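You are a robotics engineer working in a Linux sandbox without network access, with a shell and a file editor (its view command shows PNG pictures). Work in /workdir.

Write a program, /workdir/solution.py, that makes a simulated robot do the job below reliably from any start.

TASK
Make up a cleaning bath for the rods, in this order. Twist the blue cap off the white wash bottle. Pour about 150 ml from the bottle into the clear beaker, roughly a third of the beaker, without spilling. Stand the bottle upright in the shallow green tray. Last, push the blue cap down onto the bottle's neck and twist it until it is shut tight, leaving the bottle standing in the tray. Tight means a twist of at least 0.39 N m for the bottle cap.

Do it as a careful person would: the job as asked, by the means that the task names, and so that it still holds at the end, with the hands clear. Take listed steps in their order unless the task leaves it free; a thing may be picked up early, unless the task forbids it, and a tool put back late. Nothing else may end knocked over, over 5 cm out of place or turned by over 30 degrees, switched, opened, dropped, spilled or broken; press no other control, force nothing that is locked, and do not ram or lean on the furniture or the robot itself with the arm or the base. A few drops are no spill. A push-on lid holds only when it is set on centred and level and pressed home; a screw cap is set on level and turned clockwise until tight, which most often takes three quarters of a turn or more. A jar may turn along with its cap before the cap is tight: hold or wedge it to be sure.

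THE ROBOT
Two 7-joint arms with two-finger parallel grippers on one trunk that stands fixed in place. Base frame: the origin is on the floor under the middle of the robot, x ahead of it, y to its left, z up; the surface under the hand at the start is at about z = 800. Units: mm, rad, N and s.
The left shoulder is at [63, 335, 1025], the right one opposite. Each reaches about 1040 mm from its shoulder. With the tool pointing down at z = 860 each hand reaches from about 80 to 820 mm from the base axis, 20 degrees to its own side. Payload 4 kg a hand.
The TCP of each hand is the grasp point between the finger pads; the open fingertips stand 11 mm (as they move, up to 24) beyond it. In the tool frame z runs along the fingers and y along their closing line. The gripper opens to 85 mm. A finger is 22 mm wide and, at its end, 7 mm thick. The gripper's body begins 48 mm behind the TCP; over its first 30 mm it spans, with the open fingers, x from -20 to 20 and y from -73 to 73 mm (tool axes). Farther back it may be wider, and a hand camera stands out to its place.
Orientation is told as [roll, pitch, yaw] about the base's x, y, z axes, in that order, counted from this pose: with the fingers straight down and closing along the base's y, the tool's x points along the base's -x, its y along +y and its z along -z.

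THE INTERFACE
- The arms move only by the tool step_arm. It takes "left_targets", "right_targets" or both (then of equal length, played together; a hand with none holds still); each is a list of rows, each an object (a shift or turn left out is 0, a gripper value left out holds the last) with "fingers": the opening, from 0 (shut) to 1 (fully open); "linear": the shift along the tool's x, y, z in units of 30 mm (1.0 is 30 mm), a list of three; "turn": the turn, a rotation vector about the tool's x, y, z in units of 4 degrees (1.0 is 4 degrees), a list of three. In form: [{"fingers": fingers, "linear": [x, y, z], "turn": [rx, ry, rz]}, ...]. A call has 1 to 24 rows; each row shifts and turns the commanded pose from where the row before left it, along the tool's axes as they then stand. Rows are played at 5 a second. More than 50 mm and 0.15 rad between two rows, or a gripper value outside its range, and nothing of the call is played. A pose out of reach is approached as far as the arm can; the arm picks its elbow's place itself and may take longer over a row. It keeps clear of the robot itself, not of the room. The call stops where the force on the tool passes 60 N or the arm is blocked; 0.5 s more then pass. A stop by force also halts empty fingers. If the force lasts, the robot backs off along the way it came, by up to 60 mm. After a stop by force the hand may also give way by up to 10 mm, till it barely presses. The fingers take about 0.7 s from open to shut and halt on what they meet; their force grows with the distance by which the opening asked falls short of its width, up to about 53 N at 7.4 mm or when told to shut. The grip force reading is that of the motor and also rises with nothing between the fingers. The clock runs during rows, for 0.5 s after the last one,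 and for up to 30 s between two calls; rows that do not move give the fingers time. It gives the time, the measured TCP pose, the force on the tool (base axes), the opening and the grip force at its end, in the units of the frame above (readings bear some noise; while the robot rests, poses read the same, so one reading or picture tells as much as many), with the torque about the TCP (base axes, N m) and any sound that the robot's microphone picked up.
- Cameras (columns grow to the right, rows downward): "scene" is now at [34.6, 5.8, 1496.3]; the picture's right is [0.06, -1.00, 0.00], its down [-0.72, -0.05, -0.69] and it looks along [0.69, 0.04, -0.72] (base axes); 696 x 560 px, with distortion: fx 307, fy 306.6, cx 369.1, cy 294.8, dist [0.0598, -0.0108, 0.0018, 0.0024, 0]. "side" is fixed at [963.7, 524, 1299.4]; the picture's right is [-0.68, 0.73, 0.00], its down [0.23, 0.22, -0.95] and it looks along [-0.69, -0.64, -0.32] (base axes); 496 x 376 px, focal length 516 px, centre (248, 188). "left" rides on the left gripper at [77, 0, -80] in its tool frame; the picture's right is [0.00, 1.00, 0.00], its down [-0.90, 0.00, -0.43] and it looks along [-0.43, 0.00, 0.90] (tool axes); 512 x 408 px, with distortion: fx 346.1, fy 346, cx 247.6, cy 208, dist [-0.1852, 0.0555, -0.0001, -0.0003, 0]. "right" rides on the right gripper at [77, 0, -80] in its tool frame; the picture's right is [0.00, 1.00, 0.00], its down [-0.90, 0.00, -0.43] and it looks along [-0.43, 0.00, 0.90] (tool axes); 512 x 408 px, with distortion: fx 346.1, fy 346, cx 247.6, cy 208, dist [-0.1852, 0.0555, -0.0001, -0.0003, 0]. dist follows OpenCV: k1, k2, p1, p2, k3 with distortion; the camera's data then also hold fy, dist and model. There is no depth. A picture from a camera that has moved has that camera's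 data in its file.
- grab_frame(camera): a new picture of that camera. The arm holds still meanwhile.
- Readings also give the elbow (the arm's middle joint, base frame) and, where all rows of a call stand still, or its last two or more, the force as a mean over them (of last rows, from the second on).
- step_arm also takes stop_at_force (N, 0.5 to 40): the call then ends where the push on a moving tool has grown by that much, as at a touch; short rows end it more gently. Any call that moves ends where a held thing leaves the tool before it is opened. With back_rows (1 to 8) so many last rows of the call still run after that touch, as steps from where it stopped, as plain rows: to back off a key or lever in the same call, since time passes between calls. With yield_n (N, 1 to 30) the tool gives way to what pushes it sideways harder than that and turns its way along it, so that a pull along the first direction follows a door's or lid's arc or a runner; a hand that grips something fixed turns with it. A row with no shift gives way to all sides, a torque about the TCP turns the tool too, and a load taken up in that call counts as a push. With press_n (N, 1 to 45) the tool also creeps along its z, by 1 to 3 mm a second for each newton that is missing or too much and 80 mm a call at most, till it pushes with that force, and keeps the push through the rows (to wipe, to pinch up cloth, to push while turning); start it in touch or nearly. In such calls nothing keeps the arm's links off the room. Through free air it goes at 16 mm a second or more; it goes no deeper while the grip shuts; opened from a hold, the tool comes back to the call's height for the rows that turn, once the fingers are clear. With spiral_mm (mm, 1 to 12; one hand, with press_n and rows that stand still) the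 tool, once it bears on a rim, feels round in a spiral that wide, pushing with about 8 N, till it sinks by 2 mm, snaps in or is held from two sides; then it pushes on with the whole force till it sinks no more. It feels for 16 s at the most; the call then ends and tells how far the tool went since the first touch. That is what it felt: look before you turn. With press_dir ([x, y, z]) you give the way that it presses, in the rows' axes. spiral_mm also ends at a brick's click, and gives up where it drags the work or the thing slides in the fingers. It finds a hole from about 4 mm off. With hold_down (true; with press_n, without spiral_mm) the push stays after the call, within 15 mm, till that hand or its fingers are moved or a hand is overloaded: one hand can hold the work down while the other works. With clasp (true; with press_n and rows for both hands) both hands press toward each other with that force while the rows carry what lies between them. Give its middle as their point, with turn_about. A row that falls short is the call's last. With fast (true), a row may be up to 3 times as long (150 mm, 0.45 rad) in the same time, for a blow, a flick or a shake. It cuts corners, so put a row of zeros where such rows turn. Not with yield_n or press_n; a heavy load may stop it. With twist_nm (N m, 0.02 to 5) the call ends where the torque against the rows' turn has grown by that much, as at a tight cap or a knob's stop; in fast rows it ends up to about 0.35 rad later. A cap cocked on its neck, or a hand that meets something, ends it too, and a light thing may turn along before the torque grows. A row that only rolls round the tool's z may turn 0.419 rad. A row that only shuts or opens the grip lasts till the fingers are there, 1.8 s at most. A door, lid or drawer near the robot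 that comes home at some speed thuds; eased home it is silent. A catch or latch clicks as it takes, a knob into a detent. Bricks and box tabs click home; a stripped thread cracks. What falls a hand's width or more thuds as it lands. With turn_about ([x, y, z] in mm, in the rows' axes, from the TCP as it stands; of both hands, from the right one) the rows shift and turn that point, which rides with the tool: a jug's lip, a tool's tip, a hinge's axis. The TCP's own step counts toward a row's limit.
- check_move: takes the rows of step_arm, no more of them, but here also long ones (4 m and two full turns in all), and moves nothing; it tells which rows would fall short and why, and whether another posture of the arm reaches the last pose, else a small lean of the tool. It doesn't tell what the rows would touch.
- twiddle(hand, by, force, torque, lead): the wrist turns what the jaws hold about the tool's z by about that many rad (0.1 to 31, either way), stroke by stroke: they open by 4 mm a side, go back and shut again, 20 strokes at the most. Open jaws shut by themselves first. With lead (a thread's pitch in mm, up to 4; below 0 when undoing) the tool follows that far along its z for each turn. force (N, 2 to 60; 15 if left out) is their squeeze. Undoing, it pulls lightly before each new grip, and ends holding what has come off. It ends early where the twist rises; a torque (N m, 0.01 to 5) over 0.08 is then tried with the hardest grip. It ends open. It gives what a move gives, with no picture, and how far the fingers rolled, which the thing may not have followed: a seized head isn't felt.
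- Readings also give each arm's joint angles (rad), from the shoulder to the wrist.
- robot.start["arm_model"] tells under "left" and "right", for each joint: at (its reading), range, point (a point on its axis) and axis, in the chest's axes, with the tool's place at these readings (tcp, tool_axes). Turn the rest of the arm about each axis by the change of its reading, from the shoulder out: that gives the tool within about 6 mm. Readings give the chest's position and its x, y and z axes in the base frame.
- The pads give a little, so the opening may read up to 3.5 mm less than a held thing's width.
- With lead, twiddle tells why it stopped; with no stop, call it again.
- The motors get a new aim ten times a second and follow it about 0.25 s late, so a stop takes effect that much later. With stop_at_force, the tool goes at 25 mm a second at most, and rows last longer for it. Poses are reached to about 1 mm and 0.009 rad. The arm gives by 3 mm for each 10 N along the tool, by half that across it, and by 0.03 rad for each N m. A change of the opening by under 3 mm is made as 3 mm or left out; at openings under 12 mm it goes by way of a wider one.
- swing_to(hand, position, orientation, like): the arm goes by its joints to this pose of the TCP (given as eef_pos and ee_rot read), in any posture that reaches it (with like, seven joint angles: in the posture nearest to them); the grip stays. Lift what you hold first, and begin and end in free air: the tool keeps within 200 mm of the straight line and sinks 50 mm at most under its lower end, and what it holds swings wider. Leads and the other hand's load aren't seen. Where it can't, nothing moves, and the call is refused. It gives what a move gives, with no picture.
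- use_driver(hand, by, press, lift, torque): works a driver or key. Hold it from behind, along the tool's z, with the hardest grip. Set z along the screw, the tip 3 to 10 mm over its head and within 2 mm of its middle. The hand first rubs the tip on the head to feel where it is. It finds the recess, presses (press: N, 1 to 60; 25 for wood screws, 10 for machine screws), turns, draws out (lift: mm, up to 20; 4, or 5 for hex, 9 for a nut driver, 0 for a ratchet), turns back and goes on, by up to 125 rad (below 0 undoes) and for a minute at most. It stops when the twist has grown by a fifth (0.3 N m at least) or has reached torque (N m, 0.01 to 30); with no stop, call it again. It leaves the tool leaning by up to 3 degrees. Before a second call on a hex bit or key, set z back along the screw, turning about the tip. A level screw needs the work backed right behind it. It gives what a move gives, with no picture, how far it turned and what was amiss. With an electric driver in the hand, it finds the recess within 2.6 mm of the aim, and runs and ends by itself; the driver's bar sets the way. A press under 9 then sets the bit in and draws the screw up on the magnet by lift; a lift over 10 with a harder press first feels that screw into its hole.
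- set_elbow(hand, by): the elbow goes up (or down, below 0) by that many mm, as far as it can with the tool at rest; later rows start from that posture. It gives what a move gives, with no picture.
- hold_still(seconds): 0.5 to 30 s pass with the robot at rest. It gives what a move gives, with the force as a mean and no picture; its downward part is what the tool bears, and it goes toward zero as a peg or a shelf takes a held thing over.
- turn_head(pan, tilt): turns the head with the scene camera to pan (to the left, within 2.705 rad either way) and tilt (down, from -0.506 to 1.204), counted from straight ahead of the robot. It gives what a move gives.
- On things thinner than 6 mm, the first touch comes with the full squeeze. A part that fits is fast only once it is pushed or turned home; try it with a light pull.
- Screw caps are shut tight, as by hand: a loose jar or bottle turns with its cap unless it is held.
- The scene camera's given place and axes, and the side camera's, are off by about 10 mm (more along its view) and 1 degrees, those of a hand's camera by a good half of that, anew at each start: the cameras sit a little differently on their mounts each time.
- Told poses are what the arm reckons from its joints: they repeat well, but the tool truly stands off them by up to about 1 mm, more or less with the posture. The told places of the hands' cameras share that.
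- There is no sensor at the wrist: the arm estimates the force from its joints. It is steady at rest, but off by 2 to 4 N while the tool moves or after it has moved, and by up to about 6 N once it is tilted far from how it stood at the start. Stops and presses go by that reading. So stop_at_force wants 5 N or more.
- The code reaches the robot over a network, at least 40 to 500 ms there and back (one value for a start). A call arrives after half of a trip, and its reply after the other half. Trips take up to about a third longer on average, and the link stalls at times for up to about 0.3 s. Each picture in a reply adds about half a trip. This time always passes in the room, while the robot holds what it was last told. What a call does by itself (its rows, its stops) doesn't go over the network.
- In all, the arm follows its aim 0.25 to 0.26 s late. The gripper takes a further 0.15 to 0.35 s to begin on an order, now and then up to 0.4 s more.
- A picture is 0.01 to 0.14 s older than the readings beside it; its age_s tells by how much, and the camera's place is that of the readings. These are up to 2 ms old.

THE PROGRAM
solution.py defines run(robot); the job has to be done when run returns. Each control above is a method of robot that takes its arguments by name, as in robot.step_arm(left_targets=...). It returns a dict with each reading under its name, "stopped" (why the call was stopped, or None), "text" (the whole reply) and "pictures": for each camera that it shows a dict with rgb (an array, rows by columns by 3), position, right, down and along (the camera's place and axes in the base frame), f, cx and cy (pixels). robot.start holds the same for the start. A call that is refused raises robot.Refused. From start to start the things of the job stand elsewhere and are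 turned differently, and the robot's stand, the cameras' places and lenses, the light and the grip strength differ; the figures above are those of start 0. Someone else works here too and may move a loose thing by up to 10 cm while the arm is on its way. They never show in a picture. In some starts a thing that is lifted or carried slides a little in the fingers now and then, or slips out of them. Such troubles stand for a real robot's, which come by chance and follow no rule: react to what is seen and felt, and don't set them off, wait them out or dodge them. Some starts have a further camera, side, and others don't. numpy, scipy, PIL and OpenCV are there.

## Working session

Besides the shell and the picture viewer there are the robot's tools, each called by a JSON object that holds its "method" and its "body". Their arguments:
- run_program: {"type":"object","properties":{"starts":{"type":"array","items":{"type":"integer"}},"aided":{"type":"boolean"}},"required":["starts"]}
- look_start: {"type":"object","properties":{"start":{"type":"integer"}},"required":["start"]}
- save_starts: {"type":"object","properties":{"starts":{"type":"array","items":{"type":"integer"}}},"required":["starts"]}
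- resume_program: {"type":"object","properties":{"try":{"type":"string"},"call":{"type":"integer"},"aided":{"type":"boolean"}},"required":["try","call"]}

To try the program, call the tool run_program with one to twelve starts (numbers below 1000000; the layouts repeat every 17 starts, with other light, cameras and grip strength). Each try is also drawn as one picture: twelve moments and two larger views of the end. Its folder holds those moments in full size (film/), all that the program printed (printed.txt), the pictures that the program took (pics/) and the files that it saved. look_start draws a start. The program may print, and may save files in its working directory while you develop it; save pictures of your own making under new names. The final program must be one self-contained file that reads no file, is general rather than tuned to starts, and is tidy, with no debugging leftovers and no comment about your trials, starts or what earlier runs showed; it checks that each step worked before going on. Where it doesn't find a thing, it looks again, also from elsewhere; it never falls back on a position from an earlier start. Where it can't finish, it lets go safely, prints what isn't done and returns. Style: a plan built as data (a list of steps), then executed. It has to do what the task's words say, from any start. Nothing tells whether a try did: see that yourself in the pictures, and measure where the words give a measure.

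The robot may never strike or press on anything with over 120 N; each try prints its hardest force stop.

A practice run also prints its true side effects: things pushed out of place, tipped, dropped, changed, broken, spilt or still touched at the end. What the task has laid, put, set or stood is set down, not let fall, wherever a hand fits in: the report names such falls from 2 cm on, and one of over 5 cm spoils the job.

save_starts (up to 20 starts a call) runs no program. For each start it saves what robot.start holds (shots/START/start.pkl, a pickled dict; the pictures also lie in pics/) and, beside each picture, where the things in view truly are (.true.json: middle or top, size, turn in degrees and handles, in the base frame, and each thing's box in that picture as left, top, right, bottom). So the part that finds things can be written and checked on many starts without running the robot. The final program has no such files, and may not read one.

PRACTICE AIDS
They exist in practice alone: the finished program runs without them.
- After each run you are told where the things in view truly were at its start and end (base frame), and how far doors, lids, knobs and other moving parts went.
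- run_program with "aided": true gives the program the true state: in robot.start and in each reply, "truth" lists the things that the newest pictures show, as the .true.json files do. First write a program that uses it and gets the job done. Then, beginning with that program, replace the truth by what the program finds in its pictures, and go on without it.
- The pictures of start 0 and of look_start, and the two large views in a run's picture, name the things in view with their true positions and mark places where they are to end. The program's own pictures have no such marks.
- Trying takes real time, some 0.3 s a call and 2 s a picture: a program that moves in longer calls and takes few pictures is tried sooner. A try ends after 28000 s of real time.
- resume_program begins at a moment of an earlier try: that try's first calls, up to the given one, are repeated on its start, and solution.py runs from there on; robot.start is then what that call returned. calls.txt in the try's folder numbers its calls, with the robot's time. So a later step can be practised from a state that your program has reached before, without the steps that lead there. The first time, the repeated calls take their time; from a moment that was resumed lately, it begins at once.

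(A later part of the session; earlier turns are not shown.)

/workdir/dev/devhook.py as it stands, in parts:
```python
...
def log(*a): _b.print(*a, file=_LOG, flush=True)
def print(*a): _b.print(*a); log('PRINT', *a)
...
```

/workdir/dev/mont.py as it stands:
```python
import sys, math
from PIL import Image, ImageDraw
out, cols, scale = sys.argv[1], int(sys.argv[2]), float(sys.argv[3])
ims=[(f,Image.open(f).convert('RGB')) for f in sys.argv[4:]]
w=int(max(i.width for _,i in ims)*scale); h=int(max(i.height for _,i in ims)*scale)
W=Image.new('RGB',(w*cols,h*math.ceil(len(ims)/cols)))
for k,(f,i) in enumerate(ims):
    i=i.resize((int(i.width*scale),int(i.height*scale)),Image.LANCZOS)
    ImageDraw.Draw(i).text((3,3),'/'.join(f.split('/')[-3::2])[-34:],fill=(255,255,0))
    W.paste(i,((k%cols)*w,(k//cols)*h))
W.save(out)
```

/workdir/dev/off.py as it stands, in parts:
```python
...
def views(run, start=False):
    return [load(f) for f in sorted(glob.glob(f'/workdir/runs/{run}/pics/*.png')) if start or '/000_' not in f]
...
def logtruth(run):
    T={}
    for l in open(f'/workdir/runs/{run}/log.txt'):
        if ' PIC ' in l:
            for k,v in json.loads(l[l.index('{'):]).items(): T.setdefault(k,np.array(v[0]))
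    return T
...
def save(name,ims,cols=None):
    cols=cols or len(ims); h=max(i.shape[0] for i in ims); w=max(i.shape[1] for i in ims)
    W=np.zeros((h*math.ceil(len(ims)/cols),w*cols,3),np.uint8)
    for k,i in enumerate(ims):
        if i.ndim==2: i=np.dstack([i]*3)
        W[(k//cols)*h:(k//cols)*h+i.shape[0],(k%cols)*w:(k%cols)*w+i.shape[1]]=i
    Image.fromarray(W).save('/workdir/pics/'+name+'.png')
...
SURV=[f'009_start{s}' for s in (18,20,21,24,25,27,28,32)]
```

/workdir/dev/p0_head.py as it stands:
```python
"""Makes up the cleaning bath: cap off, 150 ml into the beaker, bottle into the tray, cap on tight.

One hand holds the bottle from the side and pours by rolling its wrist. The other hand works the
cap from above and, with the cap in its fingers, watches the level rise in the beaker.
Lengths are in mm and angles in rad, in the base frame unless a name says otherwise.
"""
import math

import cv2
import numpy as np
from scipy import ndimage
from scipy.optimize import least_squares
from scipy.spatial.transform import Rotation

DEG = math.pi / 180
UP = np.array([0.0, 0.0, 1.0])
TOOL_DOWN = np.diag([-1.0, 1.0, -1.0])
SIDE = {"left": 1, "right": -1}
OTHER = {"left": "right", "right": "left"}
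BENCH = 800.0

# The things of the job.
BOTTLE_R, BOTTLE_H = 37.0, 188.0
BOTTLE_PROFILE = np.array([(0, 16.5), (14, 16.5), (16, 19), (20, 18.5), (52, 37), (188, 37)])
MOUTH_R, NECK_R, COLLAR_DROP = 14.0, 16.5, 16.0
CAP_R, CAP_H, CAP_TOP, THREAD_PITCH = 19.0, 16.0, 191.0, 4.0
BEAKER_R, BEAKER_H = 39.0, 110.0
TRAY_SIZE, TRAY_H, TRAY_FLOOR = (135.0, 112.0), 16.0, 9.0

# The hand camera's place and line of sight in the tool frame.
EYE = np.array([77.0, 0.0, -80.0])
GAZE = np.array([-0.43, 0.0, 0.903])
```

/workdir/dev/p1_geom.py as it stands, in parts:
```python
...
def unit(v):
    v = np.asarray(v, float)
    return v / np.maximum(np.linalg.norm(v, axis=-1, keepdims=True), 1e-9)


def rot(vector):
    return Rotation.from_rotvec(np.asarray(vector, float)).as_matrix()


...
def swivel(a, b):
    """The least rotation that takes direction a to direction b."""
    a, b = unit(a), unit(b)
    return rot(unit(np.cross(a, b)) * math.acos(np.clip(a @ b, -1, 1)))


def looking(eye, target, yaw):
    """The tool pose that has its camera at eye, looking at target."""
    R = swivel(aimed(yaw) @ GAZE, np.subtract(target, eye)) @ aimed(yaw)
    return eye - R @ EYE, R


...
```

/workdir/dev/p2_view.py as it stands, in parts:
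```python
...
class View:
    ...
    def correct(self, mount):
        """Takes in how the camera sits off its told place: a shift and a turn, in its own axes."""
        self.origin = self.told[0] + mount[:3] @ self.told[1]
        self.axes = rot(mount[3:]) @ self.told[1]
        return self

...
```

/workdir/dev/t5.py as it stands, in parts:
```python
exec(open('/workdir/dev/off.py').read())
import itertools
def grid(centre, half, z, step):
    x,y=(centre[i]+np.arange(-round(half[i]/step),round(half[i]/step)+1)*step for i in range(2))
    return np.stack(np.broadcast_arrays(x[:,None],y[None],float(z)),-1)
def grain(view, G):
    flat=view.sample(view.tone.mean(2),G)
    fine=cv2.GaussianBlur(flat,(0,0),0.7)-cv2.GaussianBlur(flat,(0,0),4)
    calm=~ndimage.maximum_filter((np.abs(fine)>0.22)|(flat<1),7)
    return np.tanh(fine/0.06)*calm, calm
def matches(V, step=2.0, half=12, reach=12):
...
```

```bash
cd /workdir/dev; cat > t6.py <<'EOF'
src=open('/workdir/dev/t5.py').read().split("if __name__")[0]; exec(src)
def calib2(V,M,zs,fs,armshift):
    names=('left','right','scene'); scale=np.array([[4,4,7.]+[0.008]*3]*2+[[7.,7,15]+[0.014]*3])
    def hit(v,sl,z,f):
        r=(sl*[f,f,1])@v.axes; return (v.origin+r*((z-v.origin[2])/r[:,2:]))[:,:2]
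    def res(x):
        m=dict(zip(names,x[:18].reshape(3,6)*scale)); z=800+x[18]*zs; f=dict(zip(names,1+x[19:22]*fs))
        sh=dict(left=x[22:25]*armshift,right=x[25:28]*armshift,scene=0)
        for v in V: v.correct(m[v.camera]); v.origin=v.origin+sh[v.camera]
        return np.concatenate([((hit(*a,z,f[a[0].camera])-hit(*b,z,f[b[0].camera]))).ravel() for a,b in M]+[x*3])
    r=least_squares(res,np.zeros(28),loss='soft_l1',f_scale=3.0); r=least_squares(res,r.x,loss='soft_l1',f_scale=1); e=res(r.x)[:-28]
    return r.x[:18].reshape(3,6)*scale, r.x[18]*zs, r.x[19:22]*fs*100, r.x[22:]*armshift, np.median(np.abs(e))
for run in SURV:
    V=views(run); M=matches(V); print(run)
    for zs,fs,ar in [(0,0,0),(5,0,0),(0,.01,0),(5,.01,0),(0,0,1),(0,.01,1)]:
        m,z,f,s,e=calib2(V,M,zs,fs,ar); print('   ',round(e,2),'z',round(z,1),'f%',f,s.round(1),*(np.r_[a[:3],a[3:]/DEG].round(1) for a in m[:2]))
EOF
python3 t6.py
```

```text
009_start18
    0.55 z 0.0 f% [0. 0. 0.] [0. 0. 0. 0. 0. 0.] [-0.7 -0.9  3.3  0.3 -0.3 -0.3] [2.7 0.7 5.6 0.2 0.  0.2]
    0.55 z 0.5 f% [0. 0. 0.] [0. 0. 0. 0. 0. 0.] [-0.6 -0.9  2.9  0.3 -0.3 -0.3] [2.5 0.6 5.3 0.2 0.  0.2]
    0.54 z 0.0 f% [-0.81 -0.66 -0.87] [0. 0. 0. 0. 0. 0.] [-0.  -0.8 -0.3  0.3 -0.2 -0.2] [ 2.2  0.9  2.8  0.1 -0.   0.1]
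    0.55 z 0.4 f% [-0.61 -0.39 -0.65] [0. 0. 0. 0. 0. 0.] [-0.1 -0.8  0.3  0.3 -0.3 -0.2] [ 2.2  0.7  3.7  0.2 -0.   0.2]
    0.52 z 0.0 f% [-0. -0.  0.] [ 0.3 -0.  -0.7 -0.3  0.1 -0.4] [-0.1 -0.7  2.9  0.3 -0.3 -0.3] [2.9 0.5 5.2 0.2 0.  0.2]
    0.5 z 0.0 f% [-0.46 -0.62 -0.67] [ 0.3 -0.1 -0.7 -0.4  0.1 -0.3] [ 0.3 -0.6  0.9  0.2 -0.2 -0.3] [ 2.5  0.6  2.6  0.2 -0.   0.1]
009_start20
    0.91 z 0.0 f% [0. 0. 0.] [0. 0. 0. 0. 0. 0.] [-1.2  4.1  5.7  0.1  0.2  0.2] [-0.4  3.5 -2.9  0.   0.1 -0.1]
    0.6 z 2.2 f% [0. 0. 0.] [0. 0. 0. 0. 0. 0.] [-0.5  4.5  4.1  0.   0.3  0.2] [-1.1  3.7 -4.5  0.  -0.  -0.1]
    0.82 z -0.0 f% [-2.19 -1.82 -0.66] [0. 0. 0. 0. 0. 0.] [ 1.   4.2 -4.1  0.   0.4  0.2] [ -2.2   4.  -10.9  -0.   -0.1  -0.1]
    0.56 z 2.1 f% [-1.17 -0.38  0.04] [0. 0. 0. 0. 0. 0.] [ 0.7  4.6 -1.   0.   0.4  0.2] [-1.5  3.8 -5.9 -0.  -0.  -0.1]
    0.47 z -0.0 f% [-0. -0.  0.] [ 0.4  1.9 -0.9 -0.6 -0.6  0.6] [0.1 4.2 4.2 0.  0.3 0.2] [-0.2  2.4 -3.6  0.1  0.1 -0.2]
    0.45 z 0.0 f% [-0.73 -0.54  0.12] [ 0.4  1.8 -0.8 -0.6 -0.6  0.5] [0.8 4.3 1.1 0.  0.4 0.2] [-0.8  2.6 -6.   0.1 -0.  -0.2]
009_start21
    0.78 z 0.0 f% [0. 0. 0.] [0. 0. 0. 0. 0. 0.] [-3.3 -3.6  3.9 -0.5  0.1  0.6] [ 9.3  0.9  4.7  0.6  0.4 -0.2]
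    0.77 z 0.2 f% [0. 0. 0.] [0. 0. 0. 0. 0. 0.] [-3.2 -3.5  3.8 -0.5  0.1  0.6] [ 9.2  0.8  4.5  0.6  0.4 -0.2]
    0.78 z -0.0 f% [-0.07 -0.79  0.41] [0. 0. 0. 0. 0. 0.] [-3.1 -3.6  3.7 -0.5  0.1  0.6] [ 8.6  1.   1.2  0.6  0.3 -0.2]
    0.78 z 0.1 f% [-0.   -0.71  0.47] [0. 0. 0. 0. 0. 0.] [-3.1 -3.6  3.8 -0.5  0.1  0.6] [ 8.6  0.9  1.4  0.6  0.4 -0.2]
    0.48 z -0.0 f% [-0. -0. -0.] [-1.4 -0.2 -0.4  0.5  0.2 -0.4] [-4.5 -4.1  3.6 -0.4  0.   0.6] [ 7.8  2.   5.1  0.5  0.3 -0.2]
    0.48 z -0.0 f% [-0.11 -0.33  0.1 ] [-1.3 -0.2 -0.5  0.5  0.2 -0.3] [-4.3 -4.   3.1 -0.4  0.1  0.6] [ 7.5  2.   3.7  0.5  0.3 -0.2]
009_start24
    0.83 z 0.0 f% [0. 0. 0.] [0. 0. 0. 0. 0. 0.] [  3.7   2.5 -13.6   0.5  -0.3   0.1] [0.2 0.1 3.8 0.3 0.3 0.3]
    0.6 z -1.6 f% [0. 0. 0.] [0. 0. 0. 0. 0. 0.] [  3.3   2.3 -12.3   0.5  -0.4   0.2] [0.1 0.4 5.5 0.3 0.3 0.3]
    0.81 z -0.0 f% [0.05 1.45 0.45] [0. 0. 0. 0. 0. 0.] [  3.7   2.5 -13.4   0.5  -0.3   0.1] [ 1.4  0.4 10.2  0.3  0.5  0.3]
    0.6 z -1.7 f% [-0.79  0.42 -0.02] [0. 0. 0. 0. 0. 0.] [  4.    2.2 -15.9   0.5  -0.3   0.2] [0.4 0.6 7.4 0.2 0.4 0.3]
    0.48 z 0.0 f% [ 0. -0. -0.] [ 0.1 -0.3 -0.5 -0.1  0.2  2.8] [  3.3   2.4 -13.7   0.6  -0.4   0.1] [0.2 0.4 6.6 0.2 0.4 0.3]
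    0.48 z -0.0 f% [-0.14 -0.04 -0.01] [ 0.1 -0.3 -0.5 -0.1  0.2  2.8] [  3.5   2.4 -14.3   0.6  -0.4   0.1] [0.1 0.4 6.4 0.2 0.4 0.3]
009_start25
    0.7 z 0.0 f% [0. 0. 0.] [0. 0. 0. 0. 0. 0.] [ 0.1  5.9 -1.8 -0.3  0.3 -0.1] [ 1.5  0.6  3.3 -0.2 -0.5 -0.2]
    0.62 z 1.0 f% [0. 0. 0.] [0. 0. 0. 0. 0. 0.] [ 0.6  6.  -2.6 -0.3  0.4 -0.1] [ 1.2  0.7  2.5 -0.2 -0.5 -0.2]
    0.62 z -0.0 f% [-0.96 -1.22 -0.31] [0. 0. 0. 0. 0. 0.] [ 1.2  6.2 -6.1 -0.3  0.4 -0.1] [ 0.5  0.9 -2.2 -0.2 -0.6 -0.2]
    0.6 z 0.8 f% [-0.51 -0.72  0.04] [0. 0. 0. 0. 0. 0.] [ 1.1  6.1 -4.7 -0.3  0.4 -0.1] [ 0.7  0.8 -0.6 -0.2 -0.6 -0.2]
    0.6 z -0.0 f% [-0. -0.  0.] [ 0.1 -0.2 -1.  -0.1  0.2 -1.6] [ 0.8  6.1 -2.3 -0.3  0.4 -0.1] [ 1.4  0.8  2.1 -0.2 -0.5 -0.2]
    0.59 z 0.0 f% [-0.54 -0.68  0.05] [ 0.1 -0.2 -1.  -0.1  0.3 -1.4] [ 1.4  6.3 -4.7 -0.3  0.4 -0.1] [ 0.9  0.9 -0.7 -0.2 -0.6 -0.2]
009_start27
    0.54 z 0.0 f% [0. 0. 0.] [0. 0. 0. 0. 0. 0.] [-1.9 -2.4 -5.6 -0.2  0.1  0.2] [-4.7 -3.   9.   0.1 -0.3  0.2]
    0.54 z -0.2 f% [0. 0. 0.] [0. 0. 0. 0. 0. 0.] [-2.  -2.5 -5.5 -0.2  0.1  0.2] [-4.6 -3.   9.2  0.1 -0.3  0.2]
    0.54 z 0.0 f% [ 0.   -0.28  0.64] [0. 0. 0. 0. 0. 0.] [-1.9 -2.4 -5.6 -0.2  0.1  0.2] [-5.  -3.   7.8  0.1 -0.4  0.2]
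    0.52 z -0.3 f% [-0.11 -0.47  0.51] [0. 0. 0. 0. 0. 0.] [-1.9 -2.4 -5.9 -0.2  0.1  0.2] [-5.1 -2.9  7.2  0.1 -0.4  0.2]
    0.45 z 0.0 f% [-0. -0. -0.] [ 0.2 -1.2 -0.7 -0.2  0.6 -1.8] [-1.5 -1.9 -5.3 -0.2  0.1  0.2] [-4.3 -2.6  8.2  0.1 -0.3  0.2]
    0.46 z 0.0 f% [-0.26 -0.34  0.61] [ 0.3 -1.2 -0.7 -0.2  0.6 -1.7] [-1.3 -1.9 -6.4 -0.2  0.1  0.2] [-4.7 -2.5  6.7  0.1 -0.4  0.2]
009_start28
    0.57 z 0.0 f% [0. 0. 0.] [0. 0. 0. 0. 0. 0.] [ 3.8  3.9  3.3  0.  -0.4 -0.4] [  1.9  -5.4 -18.4   0.2   0.4  -0.1]
    0.55 z 0.7 f% [0. 0. 0.] [0. 0. 0. 0. 0. 0.] [ 3.9  3.9  2.8  0.  -0.4 -0.4] [  1.8  -5.4 -19.    0.3   0.4  -0.1]
    0.56 z 0.0 f% [-0.48 -1.15 -0.16] [0. 0. 0. 0. 0. 0.] [ 4.2  3.9  1.2 -0.  -0.4 -0.4] [  0.8  -5.4 -23.9   0.2   0.3  -0.1]
    0.54 z 0.6 f% [-0.21 -0.72  0.06] [0. 0. 0. 0. 0. 0.] [ 4.1  3.9  1.9 -0.  -0.4 -0.4] [  1.1  -5.4 -22.3   0.3   0.3  -0.1]
    0.51 z 0.0 f% [-0.  0.  0.] [-0.2  0.3  0.1  0.3 -0.2 -0.6] [ 3.4  3.7  3.1  0.  -0.4 -0.3] [  1.5  -5.4 -19.1   0.3   0.4  -0.1]
    0.51 z -0.0 f% [-0.25 -0.55  0.04] [-0.2  0.2  0.   0.3 -0.2 -0.6] [ 3.7  3.8  2.   0.  -0.4 -0.3] [  1.   -5.4 -21.6   0.3   0.3  -0.1]
009_start32
    0.68 z 0.0 f% [0. 0. 0.] [0. 0. 0. 0. 0. 0.] [-0.2  2.3 -0.6 -0.2  0.2 -0.1] [ 2.4  0.4  2.1 -0.7  0.2  0.4]
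    0.61 z 1.0 f% [0. 0. 0.] [0. 0. 0. 0. 0. 0.] [-0.1  2.4 -1.6 -0.2  0.2 -0.1] [ 2.2  0.7  1.4 -0.7  0.2  0.4]
    0.67 z 0.0 f% [-0.58 -0.79 -0.28] [0. 0. 0. 0. 0. 0.] [ 0.4  2.4 -3.2 -0.2  0.3 -0.1] [ 1.8  0.5 -1.4 -0.7  0.1  0.4]
    0.61 z 1.0 f% [-0.12 -0.25  0.06] [0. 0. 0. 0. 0. 0.] [ 0.   2.4 -2.1 -0.2  0.2 -0.1] [ 2.   0.7  0.4 -0.7  0.1  0.4]
    0.45 z 0.0 f% [-0. -0. -0.] [-0.5 -0.  -0.9  0.7  0.1 -1.3] [-1.2  2.3 -1.5 -0.2  0.1 -0.1] [ 1.3  1.3  1.6 -0.7  0.1  0.4]
    0.45 z 0.0 f% [-0.18 -0.07 -0.06] [-0.5 -0.1 -0.9  0.7  0.1 -1.3] [-1.   2.3 -2.3 -0.2  0.2 -0.1] [ 1.2  1.3  1.3 -0.7  0.1  0.4]
```

```bash
cd /workdir; ls runs/006_start85/pics/*.png runs/008_start85/pics/*.png runs/007_start85/pics/*.png| xargs -n1 basename | tr '\n' ' '; python3 dev/mont.py pics/m.png 4 0.9 $(ls runs/006_start85/pics/*_{left,right}.png | grep -v 000_) $(ls runs/008_start85/pics/*_{left,right}.png | grep -v 000_); cat dev/e7.py | head -80
```

```text
000_left.png 000_right.png 000_scene.png 000_side.png 011_left.png 016_right.png 018_right.png 020_right.png 021_side.png 025_right.png 026_side.png 028_right.png 029_side.png 030_scene.png 035_right.png 036_scene.png 041_right.png 045_right.png 048_right.png 052_right.png 056_right.png 059_right.png 063_right.png 066_right.png 070_right.png 073_right.png 077_right.png 080_right.png 084_right.png 085_scene.png 086_side.png 087_left.png 089_right.png 090_scene.png 098_right.png 102_right.png 104_right.png 108_right.png 111_right.png 114_right.png 116_right.png 118_right.png 121_right.png def run(robot):
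    g = Rig(robot); S = robot.start
    p0,R0=g.pose('left'); R0=aimed(math.radians(-90),math.radians(30)); u=np.array([0,-1.,0])
    pr,Rr=g.pose('right')
    g.go('right',[(np.array([380,-120,1100.]),Rr),(np.array([400,-200,1130.]),TOOL_DOWN)],turn=0.1)
    T=np.array([423,-114,895.])
    g.go('left',[(np.array([560,-60,945.]),R0),(T+50*UP,R0),(T+16*UP,R0)],15)
    r=g.go('left',[(T-5*UP,R0)],5,stop_at_force=6); say('down',r['stopped'],r['left_eef_pos'],r['left_contact_force'])
    g.grip('left',1)
    r=g.snap('right'); say([t for t in r['truth'] if 'bottle' in t['name']]); C=truth(r,'tool wash bottle')
    g.go('left',[(C+UP+2*u,R0)],5); g.grip('left',0)
    RC=rot(UP*math.radians(90))@TOOL_DOWN
    for RR in (TOOL_DOWN,):
        g.go('right',[(C+UP*(89+12+90),RR)]); r=g.snap('right')
    C=truth(r,'tool wash bottle'); cap=truth(r,'bottle cap'); p,_=g.pose('right'); say('cap in hand',cap-p,C)
    say(g.last['right_joint angles'], g.last.get("right joints allow a turn about the tool's z of"))
    g.go('right',[(C+UP*(89+12+90),rot(UP*-0.6)@TOOL_DOWN)]);
    say(g.last['right_joint angles'], g.last.get("right joints allow a turn about the tool's z of"))
    RR=rot(UP*-0.6)@TOOL_DOWN
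    r=g.snap('right'); cap=truth(r,'bottle cap'); p,_=g.pose('right'); off=cap-p
    G=C+UP*89-off
    g.go('right',[(G+UP*22,RR)],15)
    r=g.go('right',[(G-UP*2,RR)],3,stop_at_force=6); say('touch',r['stopped'],np.array(r['right_eef_pos'])-G,r['right_contact_force'])
    g.snap('right')
    r=g.call('step_arm',right_targets=[{}]*8,press_n=12); say('press',r['stopped'],np.array(r['right_eef_pos'])-G,r['right_contact_force'],r['text'][-200:])
    for k in range(4):
        r=g.call('step_arm',right_targets=[{'turn':[0,0,3]}]*5,press_n=12,twist_nm=0.6); q=g.snap('right')
        say('turn',r['stopped'],np.array(r['right_eef_pos'])-G,r['right_ee_rot'],r['right_contact_force'],r['right_torque'],[(t['centre'],t['yaw'],t['tilt']) for t in q['truth'] if 'cap' in t['name']])
    r=g.call('twiddle',hand='right',by=8.0,force=30,torque=0.6,lead=3.0); q=g.snap('right')
    say('twiddle',r['stopped'],r['time_s'],r['fingers rolled'],r['strokes'],np.array(r['right_eef_pos'])-G,r['right_ee_rot'],r['right_opening'],r['right_torque'],[(t['centre'],t['yaw'],t['tilt']) for t in q['truth'] if 'bottle' in t['name']],r['text'][-150:])
    g.grip('right',0)
    for k in range(12):
        r=g.call('step_arm',right_targets=[{'turn':[0,0,-0.25]}]); say('undo',r['right_ee_rot'][2],r['right_torque'][2],r['left_torque'][2],r['left_ee_rot'][2])ls: cannot access 'runs/008_start85/pics/*_left.png': No such file or directory
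```

View /workdir/pics/m.png

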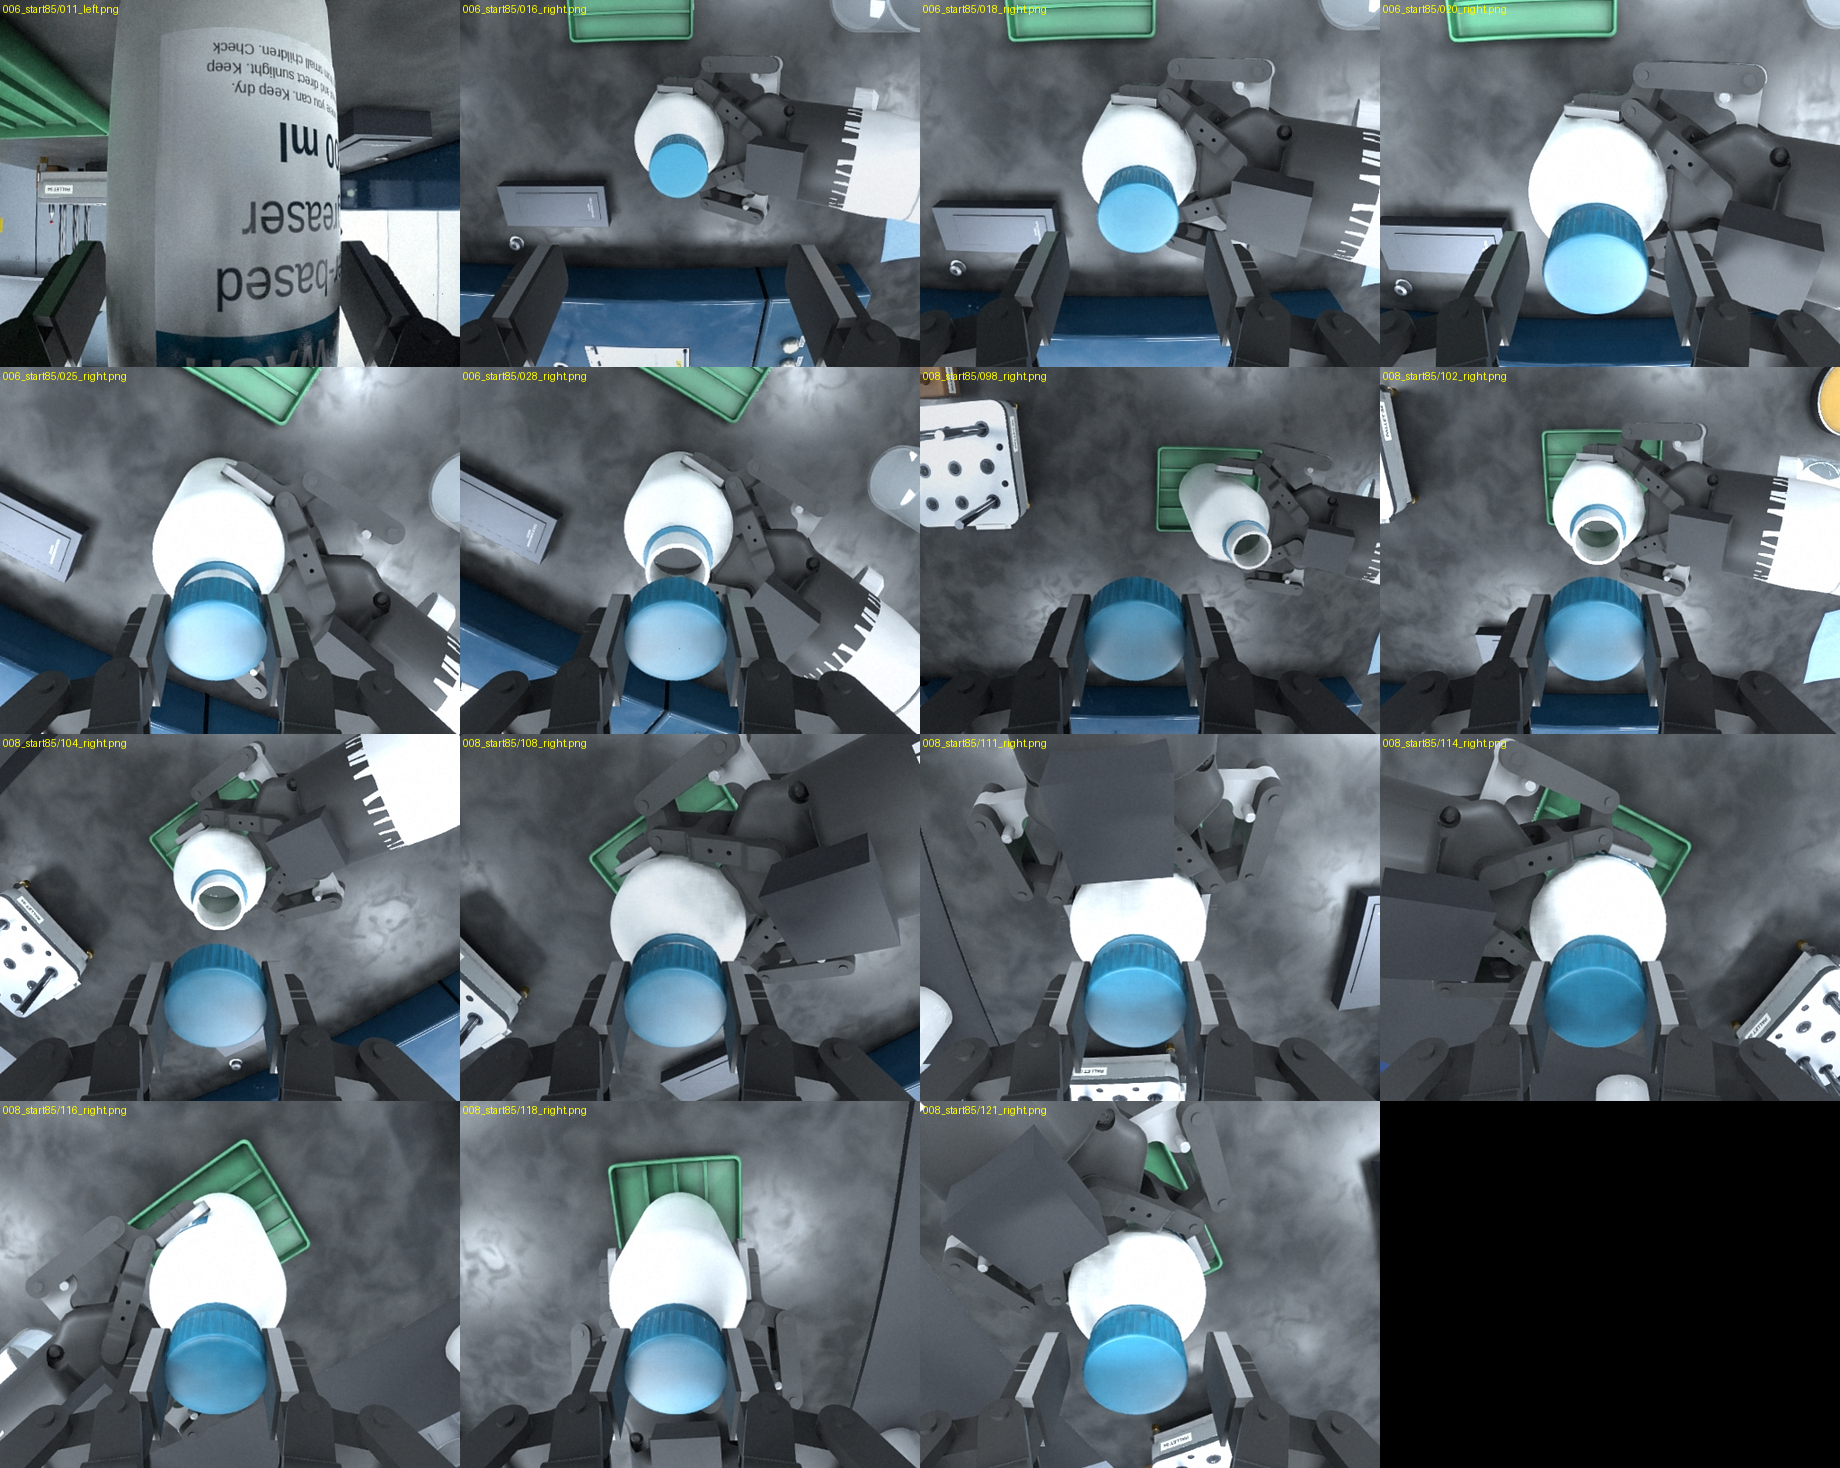

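```bash
cd /workdir/dev; cat > p2_view.py <<'EOF'
# ---------------------------------------------------------------- pictures

class View:
    """One picture with the geometry of the camera that took it."""

    def __init__(self, camera, picture):
        self.camera = camera
        told = np.array([picture[k] for k in ("right", "down", "along")], float)
        self.told = np.array(picture["position"], float), Rotation.from_matrix(told).as_matrix()
        self.origin, self.axes = self.told
        f = picture["f"]
        self.K = np.array([[f, 0, picture["cx"]], [0, picture.get("fy", f), picture["cy"]], [0, 0, 1.0]])
        self.dist = np.array(picture.get("dist", np.zeros(5)), float)
        self.rgb = np.asarray(picture["rgb"])
        tone = cv2.GaussianBlur(np.log(self.rgb.astype(np.float32) + 20), (0, 0), 0.7)
        self.light = tone.mean(2)
        colour = tone - self.light[..., None]
        grey = np.abs(colour).max(2) < 0.15
        red, green, blue = np.moveaxis(colour - np.median(colour[grey], 0), 2, 0)
        self.blue, self.green = blue - red, green - np.maximum(red, blue)
        self.hidden = np.zeros(self.light.shape, np.uint8)

    def correct(self, mount):
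        """Takes in how the camera sits off its told place: a shift and a turn, in its own axes."""
        self.origin = self.told[0] + mount[:3] @ self.told[1]
        self.axes = rot(mount[3:6]) @ self.told[1]
        return self

    def project(self, points):
        shape = np.shape(points)[:-1]
        x, y, z = (self.axes @ (np.reshape(points, (-1, 3)) - self.origin).T).astype(np.float32)
        z = np.maximum(z, 1e-3)
        x, y = x / z, y / z
        r2 = np.minimum(x * x + y * y, 3)
        k1, k2, p1, p2, k3 = self.dist.tolist()
        (fx, _, cx), (_, fy, cy), _ = self.K.tolist()
        gain = 1 + r2 * (k1 + r2 * (k2 + r2 * k3)) + 2 * p1 * y + 2 * p2 * x
        return np.stack([(x * gain + p2 * r2) * fx + cx, (y * gain + p1 * r2) * fy + cy], -1).reshape(*shape, 2)

    def slopes(self, pixels):
        """The lines of sight through pixels, in the camera's axes, one unit deep."""
        pixels = np.asarray(pixels, float).reshape(-1, 1, 2)
        flat = cv2.undistortPointsIter(pixels, self.K, self.dist, None, None, (cv2.TERM_CRITERIA_COUNT, 20, 0))
        return np.c_[flat.reshape(-1, 2), np.ones(len(pixels))]

    def sample(self, image, points):
        """The values of image where the points show; nan where they are hidden or out of the picture."""
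        pixels = self.project(points)
        count = pixels.size // 2
        table = np.resize(pixels.reshape(-1, 2), (count // 1024 + 1, 1024, 2))
        image = np.where(self.hidden, np.nan, image).astype(np.float32)
        values = cv2.remap(image, table, None, cv2.INTER_LINEAR, borderValue=math.nan)
        return values.ravel()[:count].reshape(pixels.shape[:-1])

    def hide(self, centres, radii):
        """Leaves out of the picture what these balls cover."""
        for centre, radius in zip(centres, radii):
            sight = centre - self.origin
            if sight @ self.axes[2] > radius:
                rim = self.project(centre + radius * around(sight, np.arange(16) * math.pi / 8))
                cv2.fillConvexPoly(self.hidden, np.clip(rim, -9000, 9000).astype(np.int32), 1)
        return self


def level_grid(centre, half, step, z):
    x, y = (centre[i] + np.arange(-(half[i] // step), half[i] // step + 1) * step for i in range(2))
    return np.stack(np.broadcast_arrays(x[:, None], y[None], float(z)), -1)


def grain_matches(views, step=2.0, half=12, reach=12):
    """Spots of the bench's grain that show in two views: pairs of (view, lines of sight)."""
    grid, edge = level_grid(*WORKPLACE, step, BENCH), half + reach
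    grains, usable = [], []
    for view in views:
        flat = np.nan_to_num(view.sample(view.light, grid))
        fine = cv2.GaussianBlur(flat, (0, 0), 0.7) - cv2.GaussianBlur(flat, (0, 0), 4)
        calm = ~ndimage.maximum_filter((np.abs(fine) > 0.22) | (flat < 1), 7)
        grains.append(np.tanh(fine / 0.06) * calm)
        usable.append(ndimage.uniform_filter(calm.astype(float), 2 * half + 1) > 0.9)
    matches = []
    for a, b in itertools.combinations(range(len(views)), 2):
        spots = []
        for i, j in np.argwhere((usable[a] & usable[b])[edge:-edge:16, edge:-edge:16]) * 16 + edge:
            fit = cv2.matchTemplate(grains[b][i - edge:i + edge + 1, j - edge:j + edge + 1],
                                    grains[a][i - half:i + half + 1, j - half:j + half + 1], cv2.TM_CCOEFF_NORMED)
            u, v = np.unravel_index(fit.argmax(), fit.shape)
            if fit[u, v] > 0.6 and 0 < min(u, v) and max(u, v) < 2 * reach:
                shift = [u - reach + crest(fit[u - 1:u + 2, v]), v - reach + crest(fit[u, v - 1:v + 2]), 0]
                spots.append((grid[i, j], grid[i, j] + step * np.array(shift)))
        if spots:
            matches.append([(views[k], views[k].slopes(views[k].project(points)))
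                            for k, points in zip((a, b), np.array(spots).transpose(1, 0, 2))])
    return matches


def crest(three):
    """Where the parabola through three values peaks, counted from the middle one."""
    return 0.5 * (three[2] - three[0]) / max(2 * three[1] - three[0] - three[2], 1e-9)


def calibrate(views):
    """How each camera sits off its told place, from making the views agree on the bench's grain."""
    matches = grain_matches(views)
    hand, head = [4, 4, 7] + [0.008] * 3 + [1] * 3, [7, 7, 15] + [0.014] * 3 + [0] * 3

    def mounts(x):
        return dict(zip(("left", "right", "scene"), x.reshape(3, 9) * [hand, hand, head]))

    def on_bench(view, slopes, mount):
        origin, rays = view.correct(mount[view.camera]).origin + mount[view.camera][6:], slopes @ view.axes
        return origin[:2] + rays[:, :2] * (BENCH - origin[2]) / rays[:, 2:]

    def misfit(x):
        mount = mounts(x)
        return np.concatenate([(on_bench(*a, mount) - on_bench(*b, mount)).ravel() for a, b in matches] + [3 * x])

    x = np.zeros(27)
    for scale in (3, 1):
        x = least_squares(misfit, x, loss="soft_l1", f_scale=scale, xtol=1e-3).x
    return mounts(x)


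EOF
python3 - <<'EOF'
s=open('/workdir/dev/p0_head.py').read()
s=s.replace("import math\n","import itertools\nimport math\n").replace("BENCH = 800.0\n","BENCH = 800.0\nWORKPLACE = (560.0, 0.0), (350, 520)  # middle and half size of what the arms can work on\n")
open('/workdir/dev/p0_head.py','w').write(s)
s=open('/workdir/dev/p1_geom.py').read()
s=s.replace('''def looking(''','''def around(axis, angles):
    """Directions square to axis."""
    angles = np.asarray(angles)
    return np.stack([np.cos(angles), np.sin(angles), 0 * angles], -1) @ swivel(UP, axis).T


def looking(''')
open('/workdir/dev/p1_geom.py','w').write(s)
EOF
cat > p3_find.py <<'EOF'
# ---------------------------------------------------------------- finding things

def ring(height, radius, count=32, part=1.0, middle=0.0):
    """Outline points on a circle, or on part of it; middle 0 is the side toward the camera."""
    return np.array([(height, radius, middle + t * part * math.pi, 0) for t in np.linspace(-1, 1, count, False) + 1 / count])


def near_arc(height, radius, count=12):
    """Outline points on the arc of a circle that lies between the two flanks."""
    return np.array([(height, radius, 0, t) for t in np.linspace(-0.9, 0.9, count)])


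def flanks(low, high, radius, count=10):
    """Outline points on the two straight sides of a cylinder."""
    return np.array([(h, radius, 0, t) for h in np.linspace(low, high, count) for t in (-1, 1)])


def outline(view, shape, feet, axes, widths):
    """Where a round thing's outline lies as seen from view, for many poses, drawn out by each of widths."""
    height, radius, angle, share = shape.T
    feet, axes = feet[:, None], np.broadcast_to(axes, feet.shape)[:, None]
    sight = view.origin - feet
    sight = sight - axes * (sight * axes).sum(-1, keepdims=True)
    angle = (angle + share * np.arccos(np.minimum(radius / np.linalg.norm(sight, axis=-1), 1)))[..., None]
    out = np.cos(angle) * unit(sight) + np.sin(angle) * np.cross(axes, unit(sight))
    return feet + axes * height[:, None] + out * (radius + np.reshape(widths, (-1, 1, 1)))[..., None]


def lighter(view, points):
    inside, _, outside = view.sample(view.light, points)
    return np.tanh((inside - outside) / 0.3)


def darker(view, points):
    return -lighter(view, points)


def bright_line(view, points):
    inside, on, outside = view.sample(view.light, points)
    return np.tanh(np.minimum(on - inside, on - outside) / 0.08)


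def blue_edge(view, points):
    light, blue = view.sample(view.light, points[::2]), view.sample(view.blue, points[::2])
    return np.tanh(np.hypot(light[0] - light[1], blue[0] - blue[1]) / 0.35) * np.clip(blue[0] / 0.15 - 0.5, -0.3, 1)


BODY = [(lighter, np.r_[near_arc(3, BOTTLE_R - 1), flanks(8, 130, BOTTLE_R, 12)])]
CAP = [(blue_edge, np.r_[ring(0, CAP_R), near_arc(-CAP_H, CAP_R, 16)])]
CAPPED = BODY + [(blue_edge, ring(CAP_TOP, CAP_R, 24))]
BEAKER = [(bright_line, ring(BEAKER_H, BEAKER_R)), (lighter, near_arc(1, BEAKER_R - 3, 10))]


def match(views, model, feet, axes, width):
    """How well the outline of model shows in views for each pose: 1 at best, about 0 by chance."""
    total, seen = np.zeros(len(feet)), np.zeros(len(feet))
    for view in views:
        step = max(width, 1.3 * np.linalg.norm(feet.mean(0) - view.origin) / view.K[0, 0])
        for test, shape in model:
            values = test(view, outline(view, shape, feet, axes, [-step, 0, step]))
            total += np.nansum(values, 1)
            seen += np.isfinite(values).sum(1)
    return total / np.maximum(seen, sum(len(shape) for _, shape in model) * (0.3 + 0.2 * len(views)))


def refine(score, guess, spread, width):
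    """The best parameters near guess and their score, by ever narrower random sampling."""
    random, mean, cover = np.random.default_rng(0), np.array(guess, float), np.diag(np.square(spread))
    for turn in range(12):
        trials = random.multivariate_normal(mean, cover, 300)
        best = trials[np.argsort(score(trials, width * 0.75 ** turn))[-30:]]
        cover = 0.2 * cover + 1.3 * np.cov(best.T)
        mean = best.mean(0)
    return mean, float(score(mean[None], 0)[0])


def search(score, centre, half, step):
    """The places on a grid that score best among their neighbours, the best first."""
    grid = level_grid(centre, half, step, 0)[..., :2]
    values = np.concatenate([score(part, step) for part in np.array_split(grid.reshape(-1, 2), grid.size // 4000 + 1)])
    values = values.reshape(grid.shape[:2])
    peaks = values == ndimage.maximum_filter(values, 9)
    return grid[peaks][np.argsort(-values[peaks])[:3]]


def find_standing(views, model, z, area=WORKPLACE, step=4):
    """Where on level z an upright round thing stands, and how well it shows."""
    def score(places, width):
        return match(views, model, np.c_[places, np.full(len(places), z)], UP, width)

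    place, quality = max((refine(score, place, [step] * 2, step) for place in search(score, *area, step)),
                         key=lambda found: found[1])
    return np.r_[place, z], quality


EOF
cat > t7.py <<'EOF'
exec(open('/workdir/dev/off.py').read())
for run in SURV:
    V=views(run); T=logtruth(run); t=time.time()
    m=calibrate(V); [v.correct(m[v.camera]) for v in V]; t1=time.time()-t
    out=[]
    for name,model,step in (('bottle',CAPPED,7),('beaker',BEAKER,4)):
        t=time.time(); p,q=find_standing(V,model,800,step=step); out+= [name,(p-T[name])[:2].round(1),round(q,2),round(time.time()-t,1)]
        t=time.time(); p,q=find_standing(V[-1:],model,800,step=step); out+= ['sc',(p-T[name])[:2].round(1),round(q,2),round(time.time()-t,1)]
    print(run,round(t1,1),*out)
EOF
python3 t7.py
```

```text
009_start18 2.4 bottle [-0.6 -1.2] 0.78 5.3 sc [-1.5 -0.3] 0.93 0.7 beaker [ 11.6 321. ] 0.07 7.2 sc [-430.7   63.4] 0.1 1.0
009_start20 2.7 bottle [-0.3 -0.4] 0.8 6.5 sc [0.3 0.8] 0.95 0.8 beaker [ 0.  -0.9] 0.15 7.8 sc [-282.6   66.4] 0.09 1.0
009_start21 2.1 bottle [0.  0.9] 0.9 5.6 sc [-0.9  0.8] 0.93 0.7 beaker [0.6 1. ] 0.29 6.5 sc [-0.1 -0.2] 0.3 0.9
009_start24 2.0 bottle [-1.2 -2.1] 0.8 5.9 sc [-0.1 -1.3] 0.7 0.8 beaker [-0.8 -1.4] 0.13 7.9 sc [-1.2 -1. ] 0.34 1.1
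009_start25 2.3 bottle [-0.3 -0.9] 0.92 5.8 sc [-0.5 -1.4] 0.89 0.9 beaker [-0.4 -0.8] 0.15 8.4 sc [ 268.  -635.9] 0.11 1.1
009_start27 2.3 bottle [ 0.1 -0.5] 0.9 5.4 sc [ 0.2 -0.5] 0.95 0.8 beaker [ 0.2 -0.7] 0.42 8.2 sc [-0.5 -0.8] 0.62 1.0
009_start28 1.9 bottle [0.8 0. ] 0.87 5.4 sc [ 1.2 -0.1] 0.91 0.7 beaker [ 23.7 474.8] 0.04 7.8 sc [-318.7 -454.5] 0.11 1.0
009_start32 1.8 bottle [0.4 0.2] 0.88 4.6 sc [ 1.  -0.2] 0.82 0.6 beaker [ 1.1 -0. ] 0.11 7.4 sc [-366.1  385. ] 0.11 0.9
```

```bash
cd /workdir/dev; cat > t8.py <<'EOF'
exec(open('/workdir/dev/off.py').read())
ims=[]; M={}
for run in SURV:
    V=views(run); T=logtruth(run)
    m=calibrate(V); M[run]=m; [v.correct(m[v.camera]) for v in V]
    c=T['beaker']; row=[]
    for v in V[::-1]:
        px=v.project(c); h,w=v.light.shape
        if 20<px[0]<w-20 and 20<px[1]<h-20:
            r=75*v.K[0,0]/np.linalg.norm(c-v.origin)
            A=np.array([[110/r,0,110-px[0]*110/r],[0,110/r,110-px[1]*110/r]])
            row.append(cv2.warpAffine(v.rgb,A,(220,220),flags=cv2.INTER_CUBIC))
    ims+=(row+[np.zeros((220,220,3),np.uint8)]*7)[:7]
pickle.dump(M,open('mounts.pkl','wb'))
save('m',ims,7)
EOF
python3 t8.py
```

```text
(no output)
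```

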